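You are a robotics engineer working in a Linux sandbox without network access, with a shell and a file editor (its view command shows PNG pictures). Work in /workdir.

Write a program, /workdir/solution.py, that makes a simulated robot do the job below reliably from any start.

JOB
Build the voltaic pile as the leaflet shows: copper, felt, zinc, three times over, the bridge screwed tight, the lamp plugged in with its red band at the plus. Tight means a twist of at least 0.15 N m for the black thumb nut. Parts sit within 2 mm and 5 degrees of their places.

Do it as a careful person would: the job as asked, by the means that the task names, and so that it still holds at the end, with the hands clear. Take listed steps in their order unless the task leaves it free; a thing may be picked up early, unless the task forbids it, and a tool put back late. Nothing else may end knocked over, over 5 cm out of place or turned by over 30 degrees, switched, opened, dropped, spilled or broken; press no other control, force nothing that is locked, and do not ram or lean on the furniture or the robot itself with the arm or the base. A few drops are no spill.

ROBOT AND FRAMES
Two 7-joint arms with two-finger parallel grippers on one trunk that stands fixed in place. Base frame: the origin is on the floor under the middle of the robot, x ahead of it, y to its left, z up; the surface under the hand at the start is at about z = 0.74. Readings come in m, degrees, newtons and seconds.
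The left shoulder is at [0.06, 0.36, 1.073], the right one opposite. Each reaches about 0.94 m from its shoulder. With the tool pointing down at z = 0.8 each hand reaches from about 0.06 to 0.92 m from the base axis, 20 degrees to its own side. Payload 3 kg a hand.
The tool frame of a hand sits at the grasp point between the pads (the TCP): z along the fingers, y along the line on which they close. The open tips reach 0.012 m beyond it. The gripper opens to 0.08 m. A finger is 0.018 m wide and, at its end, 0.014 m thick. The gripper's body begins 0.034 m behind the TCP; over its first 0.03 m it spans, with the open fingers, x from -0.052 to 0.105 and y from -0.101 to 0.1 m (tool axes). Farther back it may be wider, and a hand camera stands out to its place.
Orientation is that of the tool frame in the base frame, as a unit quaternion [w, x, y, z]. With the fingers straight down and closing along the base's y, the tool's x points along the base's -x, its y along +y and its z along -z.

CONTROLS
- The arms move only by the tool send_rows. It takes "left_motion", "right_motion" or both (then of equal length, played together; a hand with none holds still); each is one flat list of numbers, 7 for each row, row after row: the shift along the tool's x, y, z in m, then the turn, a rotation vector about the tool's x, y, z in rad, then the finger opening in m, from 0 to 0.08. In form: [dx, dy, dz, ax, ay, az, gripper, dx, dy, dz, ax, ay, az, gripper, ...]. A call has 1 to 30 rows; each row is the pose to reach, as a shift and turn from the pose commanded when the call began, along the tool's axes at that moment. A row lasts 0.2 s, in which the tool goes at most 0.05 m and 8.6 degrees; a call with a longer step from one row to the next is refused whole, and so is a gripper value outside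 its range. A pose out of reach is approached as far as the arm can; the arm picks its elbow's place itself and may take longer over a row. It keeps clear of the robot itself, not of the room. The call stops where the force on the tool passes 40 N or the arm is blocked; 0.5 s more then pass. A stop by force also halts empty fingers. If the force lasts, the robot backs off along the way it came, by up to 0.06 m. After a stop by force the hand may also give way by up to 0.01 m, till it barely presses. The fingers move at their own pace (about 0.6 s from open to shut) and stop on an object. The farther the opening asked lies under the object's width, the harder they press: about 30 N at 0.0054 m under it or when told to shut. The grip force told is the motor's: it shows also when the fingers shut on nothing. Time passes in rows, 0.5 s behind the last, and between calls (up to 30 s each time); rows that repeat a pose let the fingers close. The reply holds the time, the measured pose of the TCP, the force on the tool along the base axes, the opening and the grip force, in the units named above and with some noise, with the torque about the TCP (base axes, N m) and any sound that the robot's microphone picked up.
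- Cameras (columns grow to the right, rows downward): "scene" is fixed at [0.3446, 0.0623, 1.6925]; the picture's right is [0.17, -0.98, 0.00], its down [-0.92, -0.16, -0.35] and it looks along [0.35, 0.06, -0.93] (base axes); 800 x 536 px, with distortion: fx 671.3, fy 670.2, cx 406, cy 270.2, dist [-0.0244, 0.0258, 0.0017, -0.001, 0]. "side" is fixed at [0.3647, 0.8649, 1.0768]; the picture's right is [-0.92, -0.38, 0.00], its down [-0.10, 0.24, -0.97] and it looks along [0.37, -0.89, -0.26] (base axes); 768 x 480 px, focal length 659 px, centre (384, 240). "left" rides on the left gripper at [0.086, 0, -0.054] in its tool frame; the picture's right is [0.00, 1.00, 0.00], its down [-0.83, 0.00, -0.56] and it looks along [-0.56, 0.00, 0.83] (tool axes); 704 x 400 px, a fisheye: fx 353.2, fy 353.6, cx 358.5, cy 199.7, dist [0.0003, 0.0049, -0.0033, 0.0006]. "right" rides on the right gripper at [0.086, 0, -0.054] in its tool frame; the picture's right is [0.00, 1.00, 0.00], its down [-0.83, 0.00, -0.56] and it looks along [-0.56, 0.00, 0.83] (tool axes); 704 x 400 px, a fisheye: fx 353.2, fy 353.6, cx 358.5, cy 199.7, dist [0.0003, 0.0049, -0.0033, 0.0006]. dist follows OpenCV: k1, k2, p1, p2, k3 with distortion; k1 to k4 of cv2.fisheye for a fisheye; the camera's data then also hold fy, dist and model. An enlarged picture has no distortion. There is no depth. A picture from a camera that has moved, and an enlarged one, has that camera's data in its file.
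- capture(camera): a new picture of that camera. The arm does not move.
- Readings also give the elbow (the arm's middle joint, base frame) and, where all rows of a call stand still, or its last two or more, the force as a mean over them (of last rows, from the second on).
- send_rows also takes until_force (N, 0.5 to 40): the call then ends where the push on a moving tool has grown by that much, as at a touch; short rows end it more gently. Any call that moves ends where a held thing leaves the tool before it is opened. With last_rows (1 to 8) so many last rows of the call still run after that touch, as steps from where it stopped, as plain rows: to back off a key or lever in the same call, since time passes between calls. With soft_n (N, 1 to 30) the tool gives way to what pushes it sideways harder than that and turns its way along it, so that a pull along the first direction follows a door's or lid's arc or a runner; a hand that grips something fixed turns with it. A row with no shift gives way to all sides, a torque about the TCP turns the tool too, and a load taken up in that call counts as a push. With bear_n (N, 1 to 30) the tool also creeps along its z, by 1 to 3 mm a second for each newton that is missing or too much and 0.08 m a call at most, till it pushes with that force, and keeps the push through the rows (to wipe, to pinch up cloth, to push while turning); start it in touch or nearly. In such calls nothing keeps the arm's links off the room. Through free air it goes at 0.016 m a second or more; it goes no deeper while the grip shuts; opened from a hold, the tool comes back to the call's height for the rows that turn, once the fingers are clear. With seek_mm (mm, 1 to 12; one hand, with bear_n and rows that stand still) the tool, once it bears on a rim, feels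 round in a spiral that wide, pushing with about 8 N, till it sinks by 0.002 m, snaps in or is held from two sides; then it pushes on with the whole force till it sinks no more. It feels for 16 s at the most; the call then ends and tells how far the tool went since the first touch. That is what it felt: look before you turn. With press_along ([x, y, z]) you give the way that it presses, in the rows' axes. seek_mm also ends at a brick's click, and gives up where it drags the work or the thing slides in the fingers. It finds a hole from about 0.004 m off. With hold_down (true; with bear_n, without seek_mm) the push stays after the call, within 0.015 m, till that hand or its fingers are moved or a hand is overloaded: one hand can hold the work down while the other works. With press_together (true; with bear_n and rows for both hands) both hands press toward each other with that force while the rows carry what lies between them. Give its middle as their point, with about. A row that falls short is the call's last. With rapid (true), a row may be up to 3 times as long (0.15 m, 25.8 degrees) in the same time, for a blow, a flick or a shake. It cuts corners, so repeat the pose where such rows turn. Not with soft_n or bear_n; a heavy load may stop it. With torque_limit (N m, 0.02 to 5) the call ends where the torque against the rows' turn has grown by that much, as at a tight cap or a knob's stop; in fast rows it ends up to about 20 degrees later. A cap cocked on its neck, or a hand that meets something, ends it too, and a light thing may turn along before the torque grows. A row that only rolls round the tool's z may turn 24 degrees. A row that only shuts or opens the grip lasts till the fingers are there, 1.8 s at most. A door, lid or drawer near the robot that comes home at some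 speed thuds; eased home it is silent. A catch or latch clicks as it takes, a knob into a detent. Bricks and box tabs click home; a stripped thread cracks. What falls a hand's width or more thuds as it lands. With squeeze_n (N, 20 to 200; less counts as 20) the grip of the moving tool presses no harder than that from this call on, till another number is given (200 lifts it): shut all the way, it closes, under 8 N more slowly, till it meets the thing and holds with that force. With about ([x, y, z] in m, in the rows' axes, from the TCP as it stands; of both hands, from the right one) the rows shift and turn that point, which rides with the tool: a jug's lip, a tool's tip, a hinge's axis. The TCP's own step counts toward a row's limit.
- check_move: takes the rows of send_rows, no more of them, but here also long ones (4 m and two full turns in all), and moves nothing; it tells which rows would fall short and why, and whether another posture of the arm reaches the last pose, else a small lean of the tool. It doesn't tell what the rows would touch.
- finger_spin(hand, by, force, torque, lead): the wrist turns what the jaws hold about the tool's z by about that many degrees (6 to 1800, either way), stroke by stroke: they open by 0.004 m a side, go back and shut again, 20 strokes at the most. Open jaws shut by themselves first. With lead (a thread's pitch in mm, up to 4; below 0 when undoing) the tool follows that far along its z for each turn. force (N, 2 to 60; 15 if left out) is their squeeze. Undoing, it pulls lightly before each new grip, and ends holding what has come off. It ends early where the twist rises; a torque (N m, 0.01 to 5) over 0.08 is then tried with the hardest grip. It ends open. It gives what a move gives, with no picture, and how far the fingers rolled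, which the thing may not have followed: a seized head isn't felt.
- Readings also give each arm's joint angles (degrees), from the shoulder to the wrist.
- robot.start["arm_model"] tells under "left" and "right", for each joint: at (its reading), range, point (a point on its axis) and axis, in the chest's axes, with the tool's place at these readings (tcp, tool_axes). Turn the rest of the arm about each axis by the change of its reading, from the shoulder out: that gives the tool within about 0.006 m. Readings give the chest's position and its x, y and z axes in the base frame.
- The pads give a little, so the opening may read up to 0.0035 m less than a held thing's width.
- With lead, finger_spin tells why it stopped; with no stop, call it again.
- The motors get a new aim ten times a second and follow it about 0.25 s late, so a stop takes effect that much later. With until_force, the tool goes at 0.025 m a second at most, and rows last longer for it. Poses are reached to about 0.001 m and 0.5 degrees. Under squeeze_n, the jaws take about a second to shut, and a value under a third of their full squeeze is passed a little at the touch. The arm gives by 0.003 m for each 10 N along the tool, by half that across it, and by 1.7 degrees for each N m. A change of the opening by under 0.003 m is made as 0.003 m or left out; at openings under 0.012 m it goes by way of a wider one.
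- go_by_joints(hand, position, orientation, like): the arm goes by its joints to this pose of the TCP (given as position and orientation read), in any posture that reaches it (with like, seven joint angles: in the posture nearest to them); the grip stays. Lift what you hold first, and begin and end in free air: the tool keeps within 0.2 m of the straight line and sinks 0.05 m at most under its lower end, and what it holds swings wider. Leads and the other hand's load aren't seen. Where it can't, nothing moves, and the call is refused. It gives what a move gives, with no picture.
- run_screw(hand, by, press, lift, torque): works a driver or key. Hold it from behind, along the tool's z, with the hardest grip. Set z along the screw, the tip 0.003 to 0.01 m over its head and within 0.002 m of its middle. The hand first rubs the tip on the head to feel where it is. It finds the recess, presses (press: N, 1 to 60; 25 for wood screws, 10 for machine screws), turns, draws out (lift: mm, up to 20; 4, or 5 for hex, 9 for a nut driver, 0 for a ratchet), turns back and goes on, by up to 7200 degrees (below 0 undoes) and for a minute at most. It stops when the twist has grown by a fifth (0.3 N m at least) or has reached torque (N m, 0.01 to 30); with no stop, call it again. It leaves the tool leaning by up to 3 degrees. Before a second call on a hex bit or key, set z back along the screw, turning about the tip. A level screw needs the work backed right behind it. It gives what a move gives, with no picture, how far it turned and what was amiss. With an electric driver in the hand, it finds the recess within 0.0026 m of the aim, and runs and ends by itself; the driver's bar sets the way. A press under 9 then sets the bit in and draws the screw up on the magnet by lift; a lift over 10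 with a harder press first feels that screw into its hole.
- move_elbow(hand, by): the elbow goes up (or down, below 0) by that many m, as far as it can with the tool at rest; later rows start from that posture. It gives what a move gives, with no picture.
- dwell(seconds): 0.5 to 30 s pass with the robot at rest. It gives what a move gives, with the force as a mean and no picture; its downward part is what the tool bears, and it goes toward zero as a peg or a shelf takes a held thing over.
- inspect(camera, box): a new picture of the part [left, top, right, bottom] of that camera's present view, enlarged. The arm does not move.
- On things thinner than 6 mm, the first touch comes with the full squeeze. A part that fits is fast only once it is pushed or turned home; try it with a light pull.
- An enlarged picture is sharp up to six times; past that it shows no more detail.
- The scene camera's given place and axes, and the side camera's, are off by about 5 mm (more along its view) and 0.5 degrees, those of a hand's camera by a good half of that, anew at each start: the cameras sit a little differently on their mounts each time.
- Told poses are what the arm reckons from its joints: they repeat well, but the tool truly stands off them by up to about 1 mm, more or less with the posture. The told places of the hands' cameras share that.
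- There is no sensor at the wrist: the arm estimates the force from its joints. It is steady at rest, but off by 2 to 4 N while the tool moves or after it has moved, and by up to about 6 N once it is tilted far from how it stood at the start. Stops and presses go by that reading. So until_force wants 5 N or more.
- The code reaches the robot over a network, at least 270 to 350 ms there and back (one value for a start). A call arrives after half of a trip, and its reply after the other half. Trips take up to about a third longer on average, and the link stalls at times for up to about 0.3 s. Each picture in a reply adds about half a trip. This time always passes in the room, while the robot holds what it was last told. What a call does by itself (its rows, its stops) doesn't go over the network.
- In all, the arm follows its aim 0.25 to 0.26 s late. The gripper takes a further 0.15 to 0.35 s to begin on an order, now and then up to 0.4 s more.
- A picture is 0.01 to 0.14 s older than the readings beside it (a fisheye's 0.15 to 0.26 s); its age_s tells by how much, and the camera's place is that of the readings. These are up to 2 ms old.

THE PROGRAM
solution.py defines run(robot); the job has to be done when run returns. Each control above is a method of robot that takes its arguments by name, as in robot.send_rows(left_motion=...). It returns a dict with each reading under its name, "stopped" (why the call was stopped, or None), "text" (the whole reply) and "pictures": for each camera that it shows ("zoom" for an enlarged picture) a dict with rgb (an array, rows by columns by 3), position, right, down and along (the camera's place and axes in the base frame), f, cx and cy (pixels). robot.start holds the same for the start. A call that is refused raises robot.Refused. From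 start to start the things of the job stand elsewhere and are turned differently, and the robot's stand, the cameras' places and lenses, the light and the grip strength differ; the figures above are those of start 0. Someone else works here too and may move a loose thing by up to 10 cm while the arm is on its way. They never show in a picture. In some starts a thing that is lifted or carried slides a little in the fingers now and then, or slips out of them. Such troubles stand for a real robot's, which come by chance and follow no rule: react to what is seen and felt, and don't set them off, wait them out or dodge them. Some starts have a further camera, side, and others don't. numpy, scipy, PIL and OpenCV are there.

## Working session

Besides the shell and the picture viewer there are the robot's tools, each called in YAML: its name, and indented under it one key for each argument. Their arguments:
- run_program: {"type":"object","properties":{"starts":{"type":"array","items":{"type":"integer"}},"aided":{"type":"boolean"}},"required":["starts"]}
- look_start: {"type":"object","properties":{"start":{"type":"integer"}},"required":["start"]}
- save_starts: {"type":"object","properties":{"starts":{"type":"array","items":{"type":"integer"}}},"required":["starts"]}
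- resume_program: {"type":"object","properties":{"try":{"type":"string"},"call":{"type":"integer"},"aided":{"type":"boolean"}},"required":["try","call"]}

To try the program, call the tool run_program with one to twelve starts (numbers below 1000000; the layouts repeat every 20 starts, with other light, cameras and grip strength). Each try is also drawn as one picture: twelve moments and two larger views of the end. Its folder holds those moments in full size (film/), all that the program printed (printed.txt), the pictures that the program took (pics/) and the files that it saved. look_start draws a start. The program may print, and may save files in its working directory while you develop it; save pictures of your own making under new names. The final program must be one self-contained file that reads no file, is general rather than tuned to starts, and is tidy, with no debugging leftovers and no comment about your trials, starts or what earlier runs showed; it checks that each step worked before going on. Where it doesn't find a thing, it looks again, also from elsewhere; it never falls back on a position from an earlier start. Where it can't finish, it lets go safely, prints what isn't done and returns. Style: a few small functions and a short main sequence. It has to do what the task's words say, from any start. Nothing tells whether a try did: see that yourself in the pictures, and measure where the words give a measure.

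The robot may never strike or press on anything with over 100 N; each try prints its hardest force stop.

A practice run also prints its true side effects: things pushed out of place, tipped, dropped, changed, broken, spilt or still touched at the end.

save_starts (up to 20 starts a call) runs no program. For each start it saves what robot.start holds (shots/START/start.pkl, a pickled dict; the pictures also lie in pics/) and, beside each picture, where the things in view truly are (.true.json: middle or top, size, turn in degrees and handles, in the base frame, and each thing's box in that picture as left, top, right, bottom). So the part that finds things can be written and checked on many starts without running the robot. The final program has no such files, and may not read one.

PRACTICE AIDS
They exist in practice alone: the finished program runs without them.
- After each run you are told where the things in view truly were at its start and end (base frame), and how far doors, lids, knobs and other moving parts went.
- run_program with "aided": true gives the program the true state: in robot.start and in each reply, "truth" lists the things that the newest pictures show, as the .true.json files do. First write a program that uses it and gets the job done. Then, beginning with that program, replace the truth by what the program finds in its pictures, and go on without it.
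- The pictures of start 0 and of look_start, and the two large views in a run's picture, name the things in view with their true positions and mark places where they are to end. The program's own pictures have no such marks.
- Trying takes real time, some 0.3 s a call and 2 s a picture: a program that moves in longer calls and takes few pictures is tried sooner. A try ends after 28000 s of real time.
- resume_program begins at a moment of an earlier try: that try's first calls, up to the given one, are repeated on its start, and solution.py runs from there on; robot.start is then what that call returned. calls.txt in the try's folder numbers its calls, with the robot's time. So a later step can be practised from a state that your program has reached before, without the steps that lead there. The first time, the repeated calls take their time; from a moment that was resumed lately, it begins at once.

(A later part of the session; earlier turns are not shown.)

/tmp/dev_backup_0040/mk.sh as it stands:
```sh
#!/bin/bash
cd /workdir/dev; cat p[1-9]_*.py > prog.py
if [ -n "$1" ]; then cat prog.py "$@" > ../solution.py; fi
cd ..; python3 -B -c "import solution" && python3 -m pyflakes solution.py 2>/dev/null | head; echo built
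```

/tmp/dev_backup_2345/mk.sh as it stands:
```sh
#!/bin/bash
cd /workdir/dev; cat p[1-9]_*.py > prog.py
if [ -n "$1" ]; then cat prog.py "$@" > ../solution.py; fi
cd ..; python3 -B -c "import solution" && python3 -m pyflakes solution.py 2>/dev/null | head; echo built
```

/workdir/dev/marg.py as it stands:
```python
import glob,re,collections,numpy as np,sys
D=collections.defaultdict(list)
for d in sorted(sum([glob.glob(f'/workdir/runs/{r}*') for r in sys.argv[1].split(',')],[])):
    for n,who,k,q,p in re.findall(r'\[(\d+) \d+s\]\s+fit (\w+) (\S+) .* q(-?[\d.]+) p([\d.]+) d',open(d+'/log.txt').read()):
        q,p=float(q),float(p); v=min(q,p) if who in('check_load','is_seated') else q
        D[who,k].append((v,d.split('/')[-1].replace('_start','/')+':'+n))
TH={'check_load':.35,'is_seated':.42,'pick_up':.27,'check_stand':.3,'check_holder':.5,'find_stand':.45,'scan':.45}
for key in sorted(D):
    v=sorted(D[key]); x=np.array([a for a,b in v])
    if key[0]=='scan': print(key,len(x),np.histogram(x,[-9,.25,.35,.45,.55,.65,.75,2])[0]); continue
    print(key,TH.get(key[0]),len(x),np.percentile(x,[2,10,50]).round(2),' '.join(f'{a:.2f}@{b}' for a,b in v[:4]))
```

run_program:
  starts: [169,170,171,172,173,174,175,176,177,178]

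```text
start 169: the program ran to its end; ended at 1357 s after 434 calls; force stops 0; side effects: none; picture: runs/053_start169/film.png
truly, at the start (base frame, m): pile stand middle [0.738, 0.151, 0.78], turned 144.0 degrees; copper disc middle [0.807, 0.463, 0.759], turned -87.0 degrees; felt disc middle [0.664, 0.455, 0.76], turned -87.0 degrees; zinc disc middle [0.663, -0.022, 0.759], turned -90.0 degrees; copper disc middle [0.668, 0.38, 0.759], turned -87.0 degrees; felt disc middle [0.807, -0.022, 0.76], turned -90.0 degrees; zinc disc middle [0.739, 0.383, 0.759], turned -87.0 degrees; copper disc middle [0.735, -0.022, 0.759], turned -90.0 degrees; felt disc middle [0.811, 0.387, 0.76], turned -87.0 degrees; zinc disc middle [0.735, 0.459, 0.759], turned -87.0 degrees; brass bridge middle [0.785, -0.09, 0.759], turned 0.0 degrees; black thumb nut middle [0.807, -0.129, 0.755], turned 17.0 degrees; black thumb nut middle [0.707, -0.111, 0.755], turned 12.0 degrees; lamp plug middle [0.581, -0.066, 0.75], turned -168.0 degrees; disc board middle [0.737, 0.421, 0.75], turned -87.0 degrees; fittings board middle [0.735, -0.075, 0.753], turned -90.0 degrees
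truly, at the end (base frame, m): pile stand middle [0.737, 0.151, 0.78], turned 143.0 degrees; copper disc middle [0.786, 0.114, 0.78], turned -109.0 degrees; felt disc middle [0.786, 0.114, 0.785], turned -114.0 degrees; zinc disc middle [0.786, 0.115, 0.79], turned -82.0 degrees; copper disc middle [0.787, 0.114, 0.767], turned -113.0 degrees; felt disc middle [0.786, 0.114, 0.799], turned -131.0 degrees; zinc disc middle [0.787, 0.114, 0.777], turned -109.0 degrees; copper disc middle [0.786, 0.115, 0.794], turned -86.0 degrees; felt disc middle [0.786, 0.114, 0.772], turned -106.0 degrees; zinc disc middle [0.787, 0.114, 0.804], turned -112.0 degrees; brass bridge middle [0.757, 0.136, 0.809], turned 144.0 degrees; black thumb nut middle [0.727, 0.159, 0.818], turned -146.0 degrees; black thumb nut middle [0.786, 0.114, 0.817], turned -4.0 degrees; lamp plug middle [0.674, 0.198, 0.771], turned 143.0 degrees; disc board middle [0.737, 0.421, 0.75], turned -87.0 degrees
The pile is built.

start 170: the program ran to its end; ended at 1432 s after 439 calls; force stops 0; side effects: none; picture: runs/053_start170/film.png
truly, at the start (base frame, m): pile stand middle [0.688, 0.154, 0.78], turned 138.0 degrees; copper disc middle [0.813, 0.443, 0.759], turned -96.0 degrees; felt disc middle [0.669, 0.458, 0.76], turned -96.0 degrees; zinc disc middle [0.663, -0.022, 0.759], turned -90.0 degrees; copper disc middle [0.661, 0.383, 0.759], turned -96.0 degrees; felt disc middle [0.807, -0.022, 0.76], turned -90.0 degrees; zinc disc middle [0.733, 0.375, 0.759], turned -96.0 degrees; copper disc middle [0.735, -0.022, 0.759], turned -90.0 degrees; felt disc middle [0.804, 0.367, 0.76], turned -96.0 degrees; zinc disc middle [0.741, 0.45, 0.759], turned -96.0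 degrees; brass bridge middle [0.785, -0.09, 0.759], turned 0.0 degrees; black thumb nut middle [0.772, -0.151, 0.755], turned 29.0 degrees; black thumb nut middle [0.831, -0.139, 0.755], turned 109.0 degrees; lamp plug middle [0.612, -0.097, 0.755], turned 180.0 degrees; disc board middle [0.737, 0.413, 0.75], turned -96.0 degrees; fittings board middle [0.735, -0.075, 0.753], turned -90.0 degrees
truly, at the end (base frame, m): pile stand middle [0.687, 0.155, 0.78], turned 138.0 degrees; copper disc middle [0.733, 0.113, 0.781], turned -137.0 degrees; felt disc middle [0.732, 0.113, 0.786], turned -132.0 degrees; zinc disc middle [0.732, 0.113, 0.805], turned -79.0 degrees; copper disc middle [0.732, 0.113, 0.767], turned -128.0 degrees; felt disc middle [0.733, 0.113, 0.8], turned -65.0 degrees; zinc disc middle [0.733, 0.113, 0.791], turned -124.0 degrees; copper disc middle [0.732, 0.114, 0.795], turned -83.0 degrees; felt disc middle [0.732, 0.114, 0.772], turned -126.0 degrees; zinc disc middle [0.732, 0.114, 0.777], turned -133.0 degrees; brass bridge middle [0.705, 0.138, 0.809], turned 137.0 degrees; black thumb nut middle [0.733, 0.113, 0.818], turned 165.0 degrees; black thumb nut middle [0.678, 0.163, 0.818], turned -23.0 degrees; lamp plug middle [0.629, 0.207, 0.771], turned 138.0 degrees; disc board middle [0.737, 0.413, 0.75], turned -96.0 degrees
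The pile is built.

start 171: the program ran to its end; ended at 1298 s after 397 calls; force stops 0; side effects: none; picture: runs/053_start171/film.png
truly, at the start (base frame, m): pile stand middle [0.647, -0.002, 0.78], turned -169.0 degrees; copper disc middle [0.711, 0.305, 0.759], turned -91.0 degrees; felt disc middle [0.567, 0.308, 0.76], turned -91.0 degrees; zinc disc middle [0.563, -0.172, 0.759], turned -90.0 degrees; copper disc middle [0.566, 0.232, 0.759], turned -91.0 degrees; felt disc middle [0.707, -0.172, 0.76], turned -90.0 degrees; zinc disc middle [0.638, 0.231, 0.759], turned -91.0 degrees; copper disc middle [0.635, -0.172, 0.759], turned -90.0 degrees; felt disc middle [0.71, 0.229, 0.76], turned -91.0 degrees; zinc disc middle [0.639, 0.307, 0.759], turned -91.0 degrees; brass bridge middle [0.685, -0.24, 0.759], turned 0.0 degrees; black thumb nut middle [0.7, -0.294, 0.755], turned -90.0 degrees; black thumb nut middle [0.625, -0.294, 0.755], turned -90.0 degrees; lamp plug middle [0.488, -0.224, 0.75], turned 20.0 degrees; fittings board middle [0.635, -0.225, 0.753], turned -90.0 degrees; disc board middle [0.638, 0.269, 0.75], turned -91.0 degrees
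truly, at the end (base frame, m): pile stand middle [0.646, -0.003, 0.78], turned -169.0 degrees; copper disc middle [0.706, 0.009, 0.78], turned -126.0 degrees; felt disc middle [0.707, 0.009, 0.772], turned -122.0 degrees; zinc disc middle [0.706, 0.009, 0.777], turned -88.0 degrees; copper disc middle [0.707, 0.009, 0.794], turned -117.0 degrees; felt disc middle [0.707, 0.009, 0.785], turned -70.0 degrees; zinc disc middle [0.706, 0.009, 0.79], turned -115.0 degrees; copper disc middle [0.706, 0.009, 0.767], turned -89.0 degrees; felt disc middle [0.707, 0.009, 0.799], turned -128.0 degrees; zinc disc middle [0.707, 0.009, 0.804], turned -124.0 degrees; brass bridge middle [0.671, 0.002, 0.809], turned 11.0 degrees; black thumb nut middle [0.634, -0.005, 0.818], turned 72.0 degrees; black thumb nut middle [0.707, 0.009, 0.817], turned -52.0 degrees; lamp plug middle [0.569, -0.018, 0.771], turned -169.0 degrees; orange t-shirt middle [0.589, 0.597, 0.771], its own corners (two of the hem, then the upper outer ends) [[0.621, 0.608, 0.749], [0.595, 0.615, 0.741], [0.531, 0.683, 0.741], [0.616, 0.497, 0.742]], the middle of its top edge [0.545, 0.58, 0.742], 21% lying open; fittings board middle [0.635, -0.225, 0.753], turned -90.0 degrees
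The pile is built.

start 172: the program ran to its end; ended at 1151 s after 360 calls; force stops 0; side effects: none; picture: runs/053_start172/film.png
truly, at the start (base frame, m): pile stand middle [0.648, 0.018, 0.78], turned -164.0 degrees; copper disc middle [0.799, 0.294, 0.759], turned -82.0 degrees; felt disc middle [0.656, 0.274, 0.76], turned -82.0 degrees; zinc disc middle [0.663, -0.171, 0.759], turned -91.0 degrees; copper disc middle [0.667, 0.199, 0.759], turned -82.0 degrees; felt disc middle [0.807, -0.172, 0.76], turned -90.0 degrees; zinc disc middle [0.738, 0.209, 0.759], turned -82.0 degrees; copper disc middle [0.735, -0.172, 0.759], turned -90.0 degrees; felt disc middle [0.809, 0.218, 0.76], turned -82.0 degrees; zinc disc middle [0.728, 0.284, 0.759], turned -82.0 degrees; brass bridge middle [0.785, -0.24, 0.759], turned 0.0 degrees; black thumb nut middle [0.832, -0.29, 0.755], turned -121.0 degrees; black thumb nut middle [0.756, -0.295, 0.755], turned 116.0 degrees; lamp plug middle [0.642, -0.205, 0.758], turned 58.0 degrees; disc board middle [0.733, 0.246, 0.75], turned -82.0 degrees; fittings board middle [0.735, -0.225, 0.753], turned -90.0 degrees
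truly, at the end (base frame, m): pile stand middle [0.647, 0.018, 0.78], turned -164.0 degrees; copper disc middle [0.706, 0.035, 0.781], turned -101.0 degrees; felt disc middle [0.706, 0.036, 0.772], turned -106.0 degrees; zinc disc middle [0.706, 0.035, 0.777], turned -81.0 degrees; copper disc middle [0.706, 0.035, 0.767], turned -94.0 degrees; felt disc middle [0.706, 0.035, 0.8], turned -80.0 degrees; zinc disc middle [0.707, 0.035, 0.791], turned -98.0 degrees; copper disc middle [0.707, 0.035, 0.795], turned -69.0 degrees; felt disc middle [0.706, 0.036, 0.786], turned -112.0 degrees; zinc disc middle [0.707, 0.035, 0.805], turned -108.0 degrees; brass bridge middle [0.671, 0.025, 0.809], turned 16.0 degrees; black thumb nut middle [0.635, 0.014, 0.818], turned 66.0 degrees; black thumb nut middle [0.706, 0.035, 0.818], turned -137.0 degrees; lamp plug middle [0.572, -0.004, 0.771], turned -164.0 degrees; orange t-shirt middle [0.689, 0.597, 0.771], its own corners (two of the hem, then the upper outer ends) [[0.721, 0.608, 0.749], [0.695, 0.615, 0.741], [0.631, 0.683, 0.741], [0.716, 0.497, 0.742]], the middle of its top edge [0.645, 0.58, 0.742], 21% lying open
Step 8: the part slipped out of the fingers.
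The pile is built.

start 173: the program ran to its end; ended at 1181 s after 386 calls; force stops 0; side effects: none; picture: runs/053_start173/film.png
truly, at the start (base frame, m): pile stand middle [0.594, 0.029, 0.78], turned -156.0 degrees; copper disc middle [0.747, 0.318, 0.759], turned -83.0 degrees; felt disc middle [0.604, 0.299, 0.76], turned -83.0 degrees; zinc disc middle [0.623, -0.171, 0.759], turned -88.0 degrees; copper disc middle [0.614, 0.224, 0.759], turned -83.0 degrees; felt disc middle [0.767, -0.166, 0.76], turned -88.0 degrees; zinc disc middle [0.685, 0.233, 0.759], turned -83.0 degrees; copper disc middle [0.695, -0.168, 0.759], turned -88.0 degrees; felt disc middle [0.757, 0.242, 0.76], turned -83.0 degrees; zinc disc middle [0.675, 0.308, 0.759], turned -83.0 degrees; brass bridge middle [0.747, -0.235, 0.759], turned 2.0 degrees; black thumb nut middle [0.764, -0.288, 0.755], turned -88.0 degrees; black thumb nut middle [0.689, -0.291, 0.755], turned -88.0 degrees; lamp plug middle [0.54, -0.282, 0.75], turned -86.0 degrees; fittings board middle [0.697, -0.221, 0.753], turned -88.0 degrees; disc board middle [0.68, 0.271, 0.75], turned -83.0 degrees
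truly, at the end (base frame, m): pile stand middle [0.594, 0.029, 0.78], turned -156.0 degrees; copper disc middle [0.65, 0.054, 0.781], turned -98.0 degrees; felt disc middle [0.65, 0.053, 0.8], turned -89.0 degrees; zinc disc middle [0.65, 0.054, 0.805], turned -62.0 degrees; copper disc middle [0.65, 0.054, 0.795], turned -96.0 degrees; felt disc middle [0.65, 0.053, 0.786], turned -60.0 degrees; zinc disc middle [0.65, 0.054, 0.777], turned -93.0 degrees; copper disc middle [0.65, 0.053, 0.767], turned -67.0 degrees; felt disc middle [0.65, 0.054, 0.772], turned -82.0 degrees; zinc disc middle [0.65, 0.053, 0.791], turned -102.0 degrees; brass bridge middle [0.617, 0.039, 0.809], turned 24.0 degrees; black thumb nut middle [0.583, 0.024, 0.818], turned 132.0 degrees; black thumb nut middle [0.65, 0.053, 0.818], turned 30.0 degrees; lamp plug middle [0.522, -0.003, 0.771], turned -156.0 degrees; orange t-shirt middle [0.639, 0.597, 0.771], its own corners (two of the hem, then the upper outer ends) [[0.671, 0.608, 0.749], [0.645, 0.615, 0.741], [0.581, 0.683, 0.741], [0.666, 0.497, 0.742]], the middle of its top edge [0.595, 0.58, 0.742], 21% lying open; disc board middle [0.68, 0.271, 0.75], turned -83.0 degrees
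Step 11: the part slipped out of the fingers.
The pile is built.

start 174: the program ran to its end; ended at 1236 s after 378 calls; force stops 0; side effects: none; picture: runs/053_start174/film.png
truly, at the start (base frame, m): pile stand middle [0.606, 0.146, 0.78], turned -179.0 degrees; copper disc middle [0.714, 0.355, 0.759], turned -91.0 degrees; felt disc middle [0.57, 0.357, 0.76], turned -91.0 degrees; zinc disc middle [0.563, -0.122, 0.759], turned -90.0 degrees; copper disc middle [0.569, 0.281, 0.759], turned -91.0 degrees; felt disc middle [0.707, -0.122, 0.76], turned -90.0 degrees; zinc disc middle [0.641, 0.28, 0.759], turned -91.0 degrees; copper disc middle [0.635, -0.122, 0.759], turned -90.0 degrees; felt disc middle [0.713, 0.279, 0.76], turned -91.0 degrees; zinc disc middle [0.642, 0.356, 0.759], turned -91.0 degrees; brass bridge middle [0.685, -0.19, 0.759], turned 0.0 degrees; black thumb nut middle [0.7, -0.244, 0.755], turned -90.0 degrees; black thumb nut middle [0.625, -0.244, 0.755], turned -90.0 degrees; lamp plug middle [0.474, -0.21, 0.75], turned 39.0 degrees; disc board middle [0.642, 0.318, 0.75], turned -91.0 degrees; fittings board middle [0.635, -0.175, 0.753], turned -90.0 degrees
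truly, at the end (base frame, m): pile stand middle [0.606, 0.146, 0.78], turned -180.0 degrees; copper disc middle [0.668, 0.148, 0.767], turned -105.0 degrees; felt disc middle [0.668, 0.147, 0.785], turned -111.0 degrees; zinc disc middle [0.668, 0.147, 0.777], turned -60.0 degrees; copper disc middle [0.668, 0.147, 0.794], turned -104.0 degrees; felt disc middle [0.668, 0.147, 0.799], turned -54.0 degrees; zinc disc middle [0.668, 0.147, 0.804], turned -105.0 degrees; copper disc middle [0.667, 0.147, 0.78], turned -66.0 degrees; felt disc middle [0.668, 0.147, 0.772], turned -102.0 degrees; zinc disc middle [0.668, 0.147, 0.79], turned -100.0 degrees; brass bridge middle [0.631, 0.147, 0.809], turned 0.0 degrees; black thumb nut middle [0.668, 0.147, 0.817], turned -87.0 degrees; black thumb nut middle [0.594, 0.146, 0.818], turned 81.0 degrees; lamp plug middle [0.528, 0.146, 0.771], turned -180.0 degrees; orange t-shirt middle [0.589, 0.647, 0.771], its own corners (two of the hem, then the upper outer ends) [[0.621, 0.658, 0.749], [0.595, 0.665, 0.741], [0.531, 0.733, 0.741], [0.616, 0.547, 0.742]], the middle of its top edge [0.545, 0.63, 0.742], 21% lying open; disc board middle [0.642, 0.318, 0.75], turned -91.0 degrees
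The pile is built.

start 175: the program ran to its end; ended at 1294 s after 407 calls; force stops 0; side effects: none; picture: runs/053_start175/film.png
truly, at the start (base frame, m): pile stand middle [0.626, 0.027, 0.78], turned -172.0 degrees; copper disc middle [0.749, 0.298, 0.759], turned -90.0 degrees; felt disc middle [0.605, 0.298, 0.76], turned -90.0 degrees; zinc disc middle [0.621, -0.173, 0.759], turned -87.0 degrees; copper disc middle [0.604, 0.222, 0.759], turned -90.0 degrees; felt disc middle [0.765, -0.167, 0.76], turned -87.0 degrees; zinc disc middle [0.676, 0.222, 0.759], turned -90.0 degrees; copper disc middle [0.693, -0.17, 0.759], turned -87.0 degrees; felt disc middle [0.748, 0.222, 0.76], turned -90.0 degrees; zinc disc middle [0.677, 0.298, 0.759], turned -90.0 degrees; brass bridge middle [0.746, -0.236, 0.759], turned 3.0 degrees; black thumb nut middle [0.783, -0.297, 0.755], turned 83.0 degrees; black thumb nut middle [0.688, -0.293, 0.755], turned -87.0 degrees; lamp plug middle [0.52, -0.151, 0.75], turned 146.0 degrees; disc board middle [0.676, 0.26, 0.75], turned -90.0 degrees; fittings board middle [0.695, -0.223, 0.753], turned -87.0 degrees
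truly, at the end (base frame, m): pile stand middle [0.626, 0.027, 0.78], turned -172.0 degrees; copper disc middle [0.687, 0.035, 0.795], turned -109.0 degrees; felt disc middle [0.687, 0.035, 0.772], turned -102.0 degrees; zinc disc middle [0.687, 0.036, 0.804], turned -99.0 degrees; copper disc middle [0.687, 0.035, 0.781], turned -95.0 degrees; felt disc middle [0.687, 0.035, 0.799], turned -55.0 degrees; zinc disc middle [0.687, 0.036, 0.791], turned -96.0 degrees; copper disc middle [0.687, 0.036, 0.767], turned -73.0 degrees; felt disc middle [0.687, 0.036, 0.786], turned -107.0 degrees; zinc disc middle [0.687, 0.035, 0.777], turned -109.0 degrees; brass bridge middle [0.65, 0.03, 0.809], turned 8.0 degrees; black thumb nut middle [0.614, 0.025, 0.818], turned -46.0 degrees; black thumb nut middle [0.687, 0.035, 0.818], turned 8.0 degrees; lamp plug middle [0.548, 0.017, 0.771], turned -172.0 degrees; orange t-shirt middle [0.639, 0.597, 0.771], its own corners (two of the hem, then the upper outer ends) [[0.671, 0.608, 0.749], [0.645, 0.615, 0.741], [0.581, 0.683, 0.741], [0.666, 0.497, 0.742]], the middle of its top edge [0.595, 0.58, 0.742], 21% lying open; disc board middle [0.676, 0.26, 0.75], turned -90.0 degrees
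Step 1: the part slipped out of the fingers.
Step 9: the part slipped out of the fingers.
Step 12: the hand met something on its way to the nut.
The pile is built.

start 176: the program ran to its end; ended at 1220 s after 399 calls; force stops 0; side effects: none; picture: runs/053_start176/film.png
truly, at the start (base frame, m): pile stand middle [0.567, 0.051, 0.78], turned -169.0 degrees; copper disc middle [0.709, 0.348, 0.759], turned -87.0 degrees; felt disc middle [0.566, 0.34, 0.76], turned -87.0 degrees; zinc disc middle [0.563, -0.122, 0.759], turned -90.0 degrees; copper disc middle [0.57, 0.264, 0.759], turned -87.0 degrees; felt disc middle [0.707, -0.122, 0.76], turned -90.0 degrees; zinc disc middle [0.642, 0.268, 0.759], turned -87.0 degrees; copper disc middle [0.635, -0.122, 0.759], turned -90.0 degrees; felt disc middle [0.714, 0.272, 0.76], turned -87.0 degrees; zinc disc middle [0.637, 0.344, 0.759], turned -87.0 degrees; brass bridge middle [0.685, -0.19, 0.759], turned 0.0 degrees; black thumb nut middle [0.61, -0.252, 0.755], turned 47.0 degrees; black thumb nut middle [0.604, -0.203, 0.755], turned -45.0 degrees; lamp plug middle [0.504, -0.221, 0.754], turned 149.0 degrees; fittings board middle [0.635, -0.175, 0.753], turned -90.0 degrees; disc board middle [0.64, 0.306, 0.75], turned -87.0 degrees
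truly, at the end (base frame, m): pile stand middle [0.567, 0.051, 0.78], turned -169.0 degrees; copper disc middle [0.627, 0.063, 0.795], turned -157.0 degrees; felt disc middle [0.627, 0.063, 0.786], turned -124.0 degrees; zinc disc middle [0.627, 0.063, 0.777], turned -77.0 degrees; copper disc middle [0.627, 0.063, 0.767], turned -112.0 degrees; felt disc middle [0.627, 0.064, 0.8], turned -48.0 degrees; zinc disc middle [0.627, 0.064, 0.805], turned -105.0 degrees; copper disc middle [0.627, 0.063, 0.781], turned -79.0 degrees; felt disc middle [0.627, 0.063, 0.772], turned -118.0 degrees; zinc disc middle [0.627, 0.063, 0.791], turned -89.0 degrees; brass bridge middle [0.591, 0.056, 0.809], turned 12.0 degrees; black thumb nut middle [0.555, 0.049, 0.818], turned 139.0 degrees; black thumb nut middle [0.628, 0.063, 0.818], turned 150.0 degrees; lamp plug middle [0.49, 0.035, 0.771], turned -169.0 degrees; orange t-shirt middle [0.589, 0.647, 0.771], its own corners (two of the hem, then the upper outer ends) [[0.621, 0.658, 0.749], [0.595, 0.665, 0.741], [0.531, 0.733, 0.741], [0.616, 0.547, 0.742]], the middle of its top edge [0.545, 0.63, 0.742], 21% lying open; disc board middle [0.64, 0.306, 0.75], turned -87.0 degrees
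Step 6: the part slipped out of the fingers.
Step 7: the part slipped out of the fingers.
Step 11: the hand met something on its way to the nut.
The pile is built.

start 177: the program ran to its end; ended at 1307 s after 435 calls; force stops 0; side effects: none; picture: runs/053_start177/film.png
truly, at the start (base frame, m): pile stand middle [0.552, 0.097, 0.78], turned 161.0 degrees; copper disc middle [0.718, 0.335, 0.759], turned -92.0 degrees; felt disc middle [0.574, 0.341, 0.76], turned -92.0 degrees; zinc disc middle [0.576, -0.125, 0.759], turned -91.0 degrees; copper disc middle [0.571, 0.265, 0.759], turned -92.0 degrees; felt disc middle [0.719, -0.128, 0.76], turned -91.0 degrees; zinc disc middle [0.643, 0.262, 0.759], turned -92.0 degrees; copper disc middle [0.648, -0.127, 0.759], turned -91.0 degrees; felt disc middle [0.715, 0.259, 0.76], turned -92.0 degrees; zinc disc middle [0.646, 0.338, 0.759], turned -92.0 degrees; brass bridge middle [0.696, -0.195, 0.759], turned -1.0 degrees; black thumb nut middle [0.693, -0.243, 0.755], turned 46.0 degrees; black thumb nut middle [0.635, -0.248, 0.755], turned -91.0 degrees; lamp plug middle [0.52, -0.238, 0.755], turned 179.0 degrees; disc board middle [0.645, 0.3, 0.75], turned -92.0 degrees; fittings board middle [0.647, -0.18, 0.753], turned -91.0 degrees
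truly, at the end (base frame, m): pile stand middle [0.552, 0.096, 0.78], turned 161.0 degrees; copper disc middle [0.61, 0.076, 0.767], turned -123.0 degrees; felt disc middle [0.61, 0.076, 0.786], turned -129.0 degrees; zinc disc middle [0.611, 0.076, 0.777], turned -81.0 degrees; copper disc middle [0.61, 0.076, 0.795], turned -123.0 degrees; felt disc middle [0.61, 0.076, 0.8], turned -54.0 degrees; zinc disc middle [0.61, 0.076, 0.791], turned -122.0 degrees; copper disc middle [0.611, 0.076, 0.781], turned -64.0 degrees; felt disc middle [0.61, 0.076, 0.772], turned -117.0 degrees; zinc disc middle [0.61, 0.076, 0.804], turned -119.0 degrees; brass bridge middle [0.575, 0.088, 0.809], turned 161.0 degrees; black thumb nut middle [0.541, 0.1, 0.818], turned -154.0 degrees; black thumb nut middle [0.611, 0.076, 0.818], turned 10.0 degrees; lamp plug middle [0.478, 0.122, 0.771], turned 161.0 degrees; orange t-shirt middle [0.589, 0.647, 0.771], its own corners (two of the hem, then the upper outer ends) [[0.621, 0.658, 0.749], [0.595, 0.665, 0.741], [0.531, 0.733, 0.741], [0.616, 0.547, 0.742]], the middle of its top edge [0.545, 0.63, 0.742], 21% lying open; disc board middle [0.645, 0.3, 0.75], turned -92.0 degrees
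Step 12: the part slipped out of the fingers.
Step 13: the part slipped out of the fingers.
The pile is built.

start 178: the program ran to its end; ended at 1105 s after 352 calls; force stops 0; side effects: none; picture: runs/053_start178/film.png
truly, at the start (base frame, m): pile stand middle [0.649, -0.012, 0.78], turned 6.0 degrees; copper disc middle [0.745, 0.292, 0.759], turned -88.0 degrees; felt disc middle [0.602, 0.287, 0.76], turned -88.0 degrees; zinc disc middle [0.612, -0.179, 0.759], turned -85.0 degrees; copper disc middle [0.604, 0.212, 0.759], turned -88.0 degrees; felt disc middle [0.755, -0.167, 0.76], turned -85.0 degrees; zinc disc middle [0.676, 0.214, 0.759], turned -88.0 degrees; copper disc middle [0.684, -0.173, 0.759], turned -85.0 degrees; felt disc middle [0.748, 0.216, 0.76], turned -88.0 degrees; zinc disc middle [0.674, 0.29, 0.759], turned -88.0 degrees; brass bridge middle [0.739, -0.237, 0.759], turned 5.0 degrees; black thumb nut middle [0.728, -0.3, 0.755], turned -165.0 degrees; black thumb nut middle [0.684, -0.295, 0.755], turned -85.0 degrees; lamp plug middle [0.534, -0.213, 0.75], turned 91.0 degrees; disc board middle [0.675, 0.252, 0.75], turned -88.0 degrees; fittings board middle [0.688, -0.226, 0.753], turned -85.0 degrees
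truly, at the end (base frame, m): pile stand middle [0.647, -0.012, 0.78], turned 6.0 degrees; copper disc middle [0.586, -0.019, 0.795], turned -118.0 degrees; felt disc middle [0.586, -0.019, 0.799], turned -113.0 degrees; zinc disc middle [0.586, -0.019, 0.777], turned -65.0 degrees; copper disc middle [0.586, -0.019, 0.767], turned -111.0 degrees; felt disc middle [0.586, -0.018, 0.772], turned -63.0 degrees; zinc disc middle [0.586, -0.019, 0.804], turned -108.0 degrees; copper disc middle [0.586, -0.019, 0.781], turned -64.0 degrees; felt disc middle [0.586, -0.018, 0.786], turned -111.0 degrees; zinc disc middle [0.587, -0.019, 0.791], turned -122.0 degrees; brass bridge middle [0.622, -0.015, 0.809], turned 7.0 degrees; black thumb nut middle [0.659, -0.011, 0.818], turned 2.0 degrees; black thumb nut middle [0.586, -0.019, 0.818], turned 9.0 degrees; lamp plug middle [0.725, -0.004, 0.771], turned 6.0 degrees; orange t-shirt middle [0.639, 0.597, 0.771], its own corners (two of the hem, then the upper outer ends) [[0.671, 0.608, 0.749], [0.645, 0.615, 0.741], [0.581, 0.683, 0.741], [0.666, 0.497, 0.742]], the middle of its top edge [0.595, 0.58, 0.742], 21% lying open; fittings board middle [0.688, -0.226, 0.753], turned -85.0 degrees
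The pile is built.
```

```bash
cd /workdir; python3 dev/marg.py 053 | grep -v scan | cut -c1-110; grep -h "spin" runs/053_*/log.txt | grep "twist\|too hard" | sed -E "s/.*'force': ([0-9]+).*\} (.*)  ([0-9.]+) E.*/\1 \2 \3/" | awk '{f=$1; r=$NF; k=f" "$2" "$3; n[k]++; if(r>m[k])m[k]=r} END{for(k in n) print k,n[k],"max roll",m[k]}'; grep -c "snap" runs/053_*/log.txt | tr '\n' ' '; for s in 175 176; do grep -B6 -A14 "met something" runs/053_start$s/log.txt | grep "fit\|PRINT\|close_on" | cut -c1-130; done
```

```text
('check_holder', 'holder') 0.5 22 [0.42 0.9  0.98] 0.38@053/174:349 0.48@053/176:371 0.90@053/169:385 0.90@053
('check_load', 'bridge') 0.35 22 [0.84 0.86 0.92] 0.84@053/169:262 0.84@053/178:246 0.86@053/169:262 0.88@053/
('check_load', 'copper') 0.35 60 [0.75 0.78 0.94] 0.75@053/176:149 0.75@053/176:149 0.75@053/178:194 0.75@053/
('check_load', 'felt') 0.35 60 [0.57 0.72 0.86] 0.52@053/170:213 0.57@053/174:213 0.59@053/169:156 0.70@053/17
('check_load', 'nut') 0.35 50 [0.72 0.75 0.8 ] 0.65@053/169:324 0.72@053/169:281 0.73@053/169:281 0.73@053/173
('check_load', 'plug') 0.35 66 [0.6  0.78 0.87] 0.46@053/177:388 0.57@053/176:370 0.68@053/170:412 0.70@053/17
('check_load', 'zinc') 0.35 60 [0.63 0.78 0.96] 0.60@053/172:117 0.60@053/172:117 0.77@053/169:175 0.77@053/17
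('check_stand', 'stand') 0.3 131 [0.57 0.79 0.88] 0.51@053/169:425 0.52@053/171:388 0.55@053/175:398 0.59@053/
('find_stand', 'stand') 0.45 20 [0.96 0.97 0.99] 0.96@053/169:23 0.96@053/177:24 0.97@053/173:24 0.97@053/178:
('is_seated', 'bridge') 0.42 10 [0.82 0.84 0.85] 0.82@053/177:261 0.84@053/171:261 0.84@053/173:257 0.85@053/1
('is_seated', 'copper') 0.42 30 [0.52 0.56 0.81] 0.51@053/173:93 0.52@053/174:149 0.56@053/169:89 0.56@053/176
('is_seated', 'felt') 0.42 30 [0.67 0.67 0.75] 0.67@053/172:105 0.67@053/173:168 0.67@053/174:167 0.67@053/177
('is_seated', 'nut') 0.42 20 [0.75 0.77 0.86] 0.75@053/170:303 0.76@053/169:311 0.77@053/174:281 0.82@053/173:
('is_seated', 'plug') 0.42 10 [0.89 0.92 0.93] 0.88@053/173:382 0.92@053/177:433 0.93@053/172:356 0.93@053/174
('is_seated', 'zinc') 0.42 30 [0.65 0.76 0.86] 0.63@053/178:129 0.67@053/176:137 0.73@053/178:184 0.76@053/174
('pick_up', 'bridge') 0.27 11 [0.91 0.94 0.95] 0.90@053/170:242 0.94@053/169:255 0.95@053/169:239 0.95@053/173
('pick_up', 'copper') 0.27 32 [0.84 0.95 0.97] 0.72@053/176:226 0.92@053/169:185 0.95@053/174:135 0.95@053/176
('pick_up', 'felt') 0.27 31 [0.86 0.92 0.94] 0.79@053/172:215 0.91@053/176:160 0.92@053/169:149 0.92@053/171:1
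('pick_up', 'nut') 0.27 28 [0.67 0.68 0.76] 0.67@053/169:289 0.67@053/170:307 0.67@053/176:307 0.69@053/172:29
('pick_up', 'plug') 0.27 34 [0.55 0.66 0.84] 0.47@053/176:359 0.59@053/174:336 0.65@053/170:356 0.65@053/177:3
('pick_up', 'zinc') 0.27 32 [0.87 0.94 0.96] 0.85@053/172:110 0.88@053/176:193 0.94@053/169:220 0.94@053/176:1
15 the twist 16 max roll 647.0
15 it turns 1 max roll 630.0
40 the twist 46 max roll 185.0
runs/053_start169/log.txt:1 runs/053_start170/log.txt:1 runs/053_start171/log.txt:1 runs/053_start172/log.txt:1 runs/053_start173/log.txt:1 runs/053_start174/log.txt:1 runs/053_start175/log.txt:1 runs/053_start176/log.txt:1 runs/053_start177/log.txt:1 runs/053_start178/log.txt:1 [313 894s]   fit pick_up nut [ 781.9 -299.3  748. ] y9.6 t0.0 q0.72 p0.84 d [-0. -0. -0. -0.  0.  0.]
[314 900s] R do<close_on [ 782.1 -298.9  787.5] F [-2.8, -0.2, 2.2] o 33.3 0.1 {'until_force': 15}    E-344
[315 902s] R do<close_on [ 782.4 -299.7  773.7] F [-1.4, 0.6, 1.2] o 33.3 0.1 {'until_force': 8} stopped in row 6 (right hand): th
[316 904s] R do<close_on [ 782.2 -299.5  803.6] F [-2.0, 1.2, -1.0] o 33.3 0.1     E-344
[316 904s] PRINT Step 12: the hand met something on its way to the nut.
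[320 909s]   fit scan nut [ 778.2 -269.9  748. ] y-4.0 t0.0 q0.75 p0.94 d [ 0.1 -0.1  0.   0.  -0.  -0. ]
[323 920s]   fit pick_up nut [ 778.5 -270.   748. ] y-4.0 t0.0 q0.69 p0.88 d [ 0.3 -0.1  0.  -0.   0.   0. ]
[324 927s] R do<close_on [ 778.  -269.7  787.1] F [-2.4, -0.7, 1.0] o 33.0 0.1 {'until_force': 15}    E-308
[325 930s] R do<close_on [ 779.  -270.3  762.3] F [-3.6, 0.8, 2.4] o 33.0 0.0 {'until_force': 8}    E-308
[327 934s] R do<close_on [ 779.  -270.2  782.5] F [-2.0, 0.6, -0.3] o 24.1 37.2     E-309
[330 942s]   fit check_load nut [613.6  22.6 858.8] y82.8 t0.3 q0.77 p0.85 d [-0.7 -1.7 -0.4 -0.1  0.  -0. ]
[297 649s]   fit pick_up nut [ 609.4 -251.1  748. ] y0.5 t0.0 q0.78 p0.88 d [-0.3  0.2  0.  -0.  -0.   0. ]
[298 655s] R do<close_on [ 608.4 -251.3  788.2] F [-0.2, -1.6, -0.2] o 31.5 0.0 {'until_force': 15}    E-334
[299 657s] R do<close_on [ 610.2 -252.2  773.1] F [-0.6, -0.4, -0.2] o 33.8 0.0 {'until_force': 8} stopped in row 6 (right hand): 
[300 659s] R do<close_on [ 609.2 -251.1  803.6] F [-1.1, -0.7, -0.2] o 33.8 0.1     E-335
[300 659s] PRINT Step 11: the hand met something on its way to the nut.
[304 664s]   fit scan nut [ 573.2 -223.3  748. ] y-9.6 t0.0 q0.90 p0.97 d [ 0.1 -0.1 -0.   0.  -0.   0. ]
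[307 676s]   fit pick_up nut [ 603.5 -202.1  748. ] y-11.2 t0.0 q0.67 p0.79 d [ 0.1  0.1  0.  -0.   0.  -0. ]
[308 685s] R do<close_on [ 603.8 -202.7  787.6] F [-0.6, 1.0, 0.4] o 33.0 0.2 {'until_force': 15}    E-300
[309 688s] R do<close_on [ 603.5 -202.7  762.8] F [-1.3, -0.3, 0.0] o 33.0 0.0 {'until_force': 8}    E-296
[311 692s] R do<close_on [ 603.6 -202.3  782.7] F [-1.4, -0.4, 0.1] o 24.7 33.9     E-299
[314 699s]   fit check_load nut [625.   65.3 858.4] y86.3 t0.5 q0.80 p0.87 d [-0.8  1.3 -0.2 -0.1  0.1  0. ]
```

```bash
cd /workdir/dev; ./mk.sh; cp prog.py ../solution.py; cd ..; python3 dev/lint.py | grep -v "unused methods \[\]"; awk 'length>120' solution.py | wc -l; grep -c -i "truth\|open(\|imwrite\|debug\|pickle\|_Spy" solution.py; wc -l solution.py; md5sum solution.py
```

```text
built
unused globals ['run']
unused locals screw_on {'step'}
unused locals plug_in {'bench', 'step'}
unused attrs set()
longest [(21, 'plug_model'), (24, 'grips'), (24, 'pick_up'), (24, 'seek_edges'), (27, 'calibrate')]
0
0
1363 solution.py
81de3dba2e14521f502ef195e276f22b  solution.py
```

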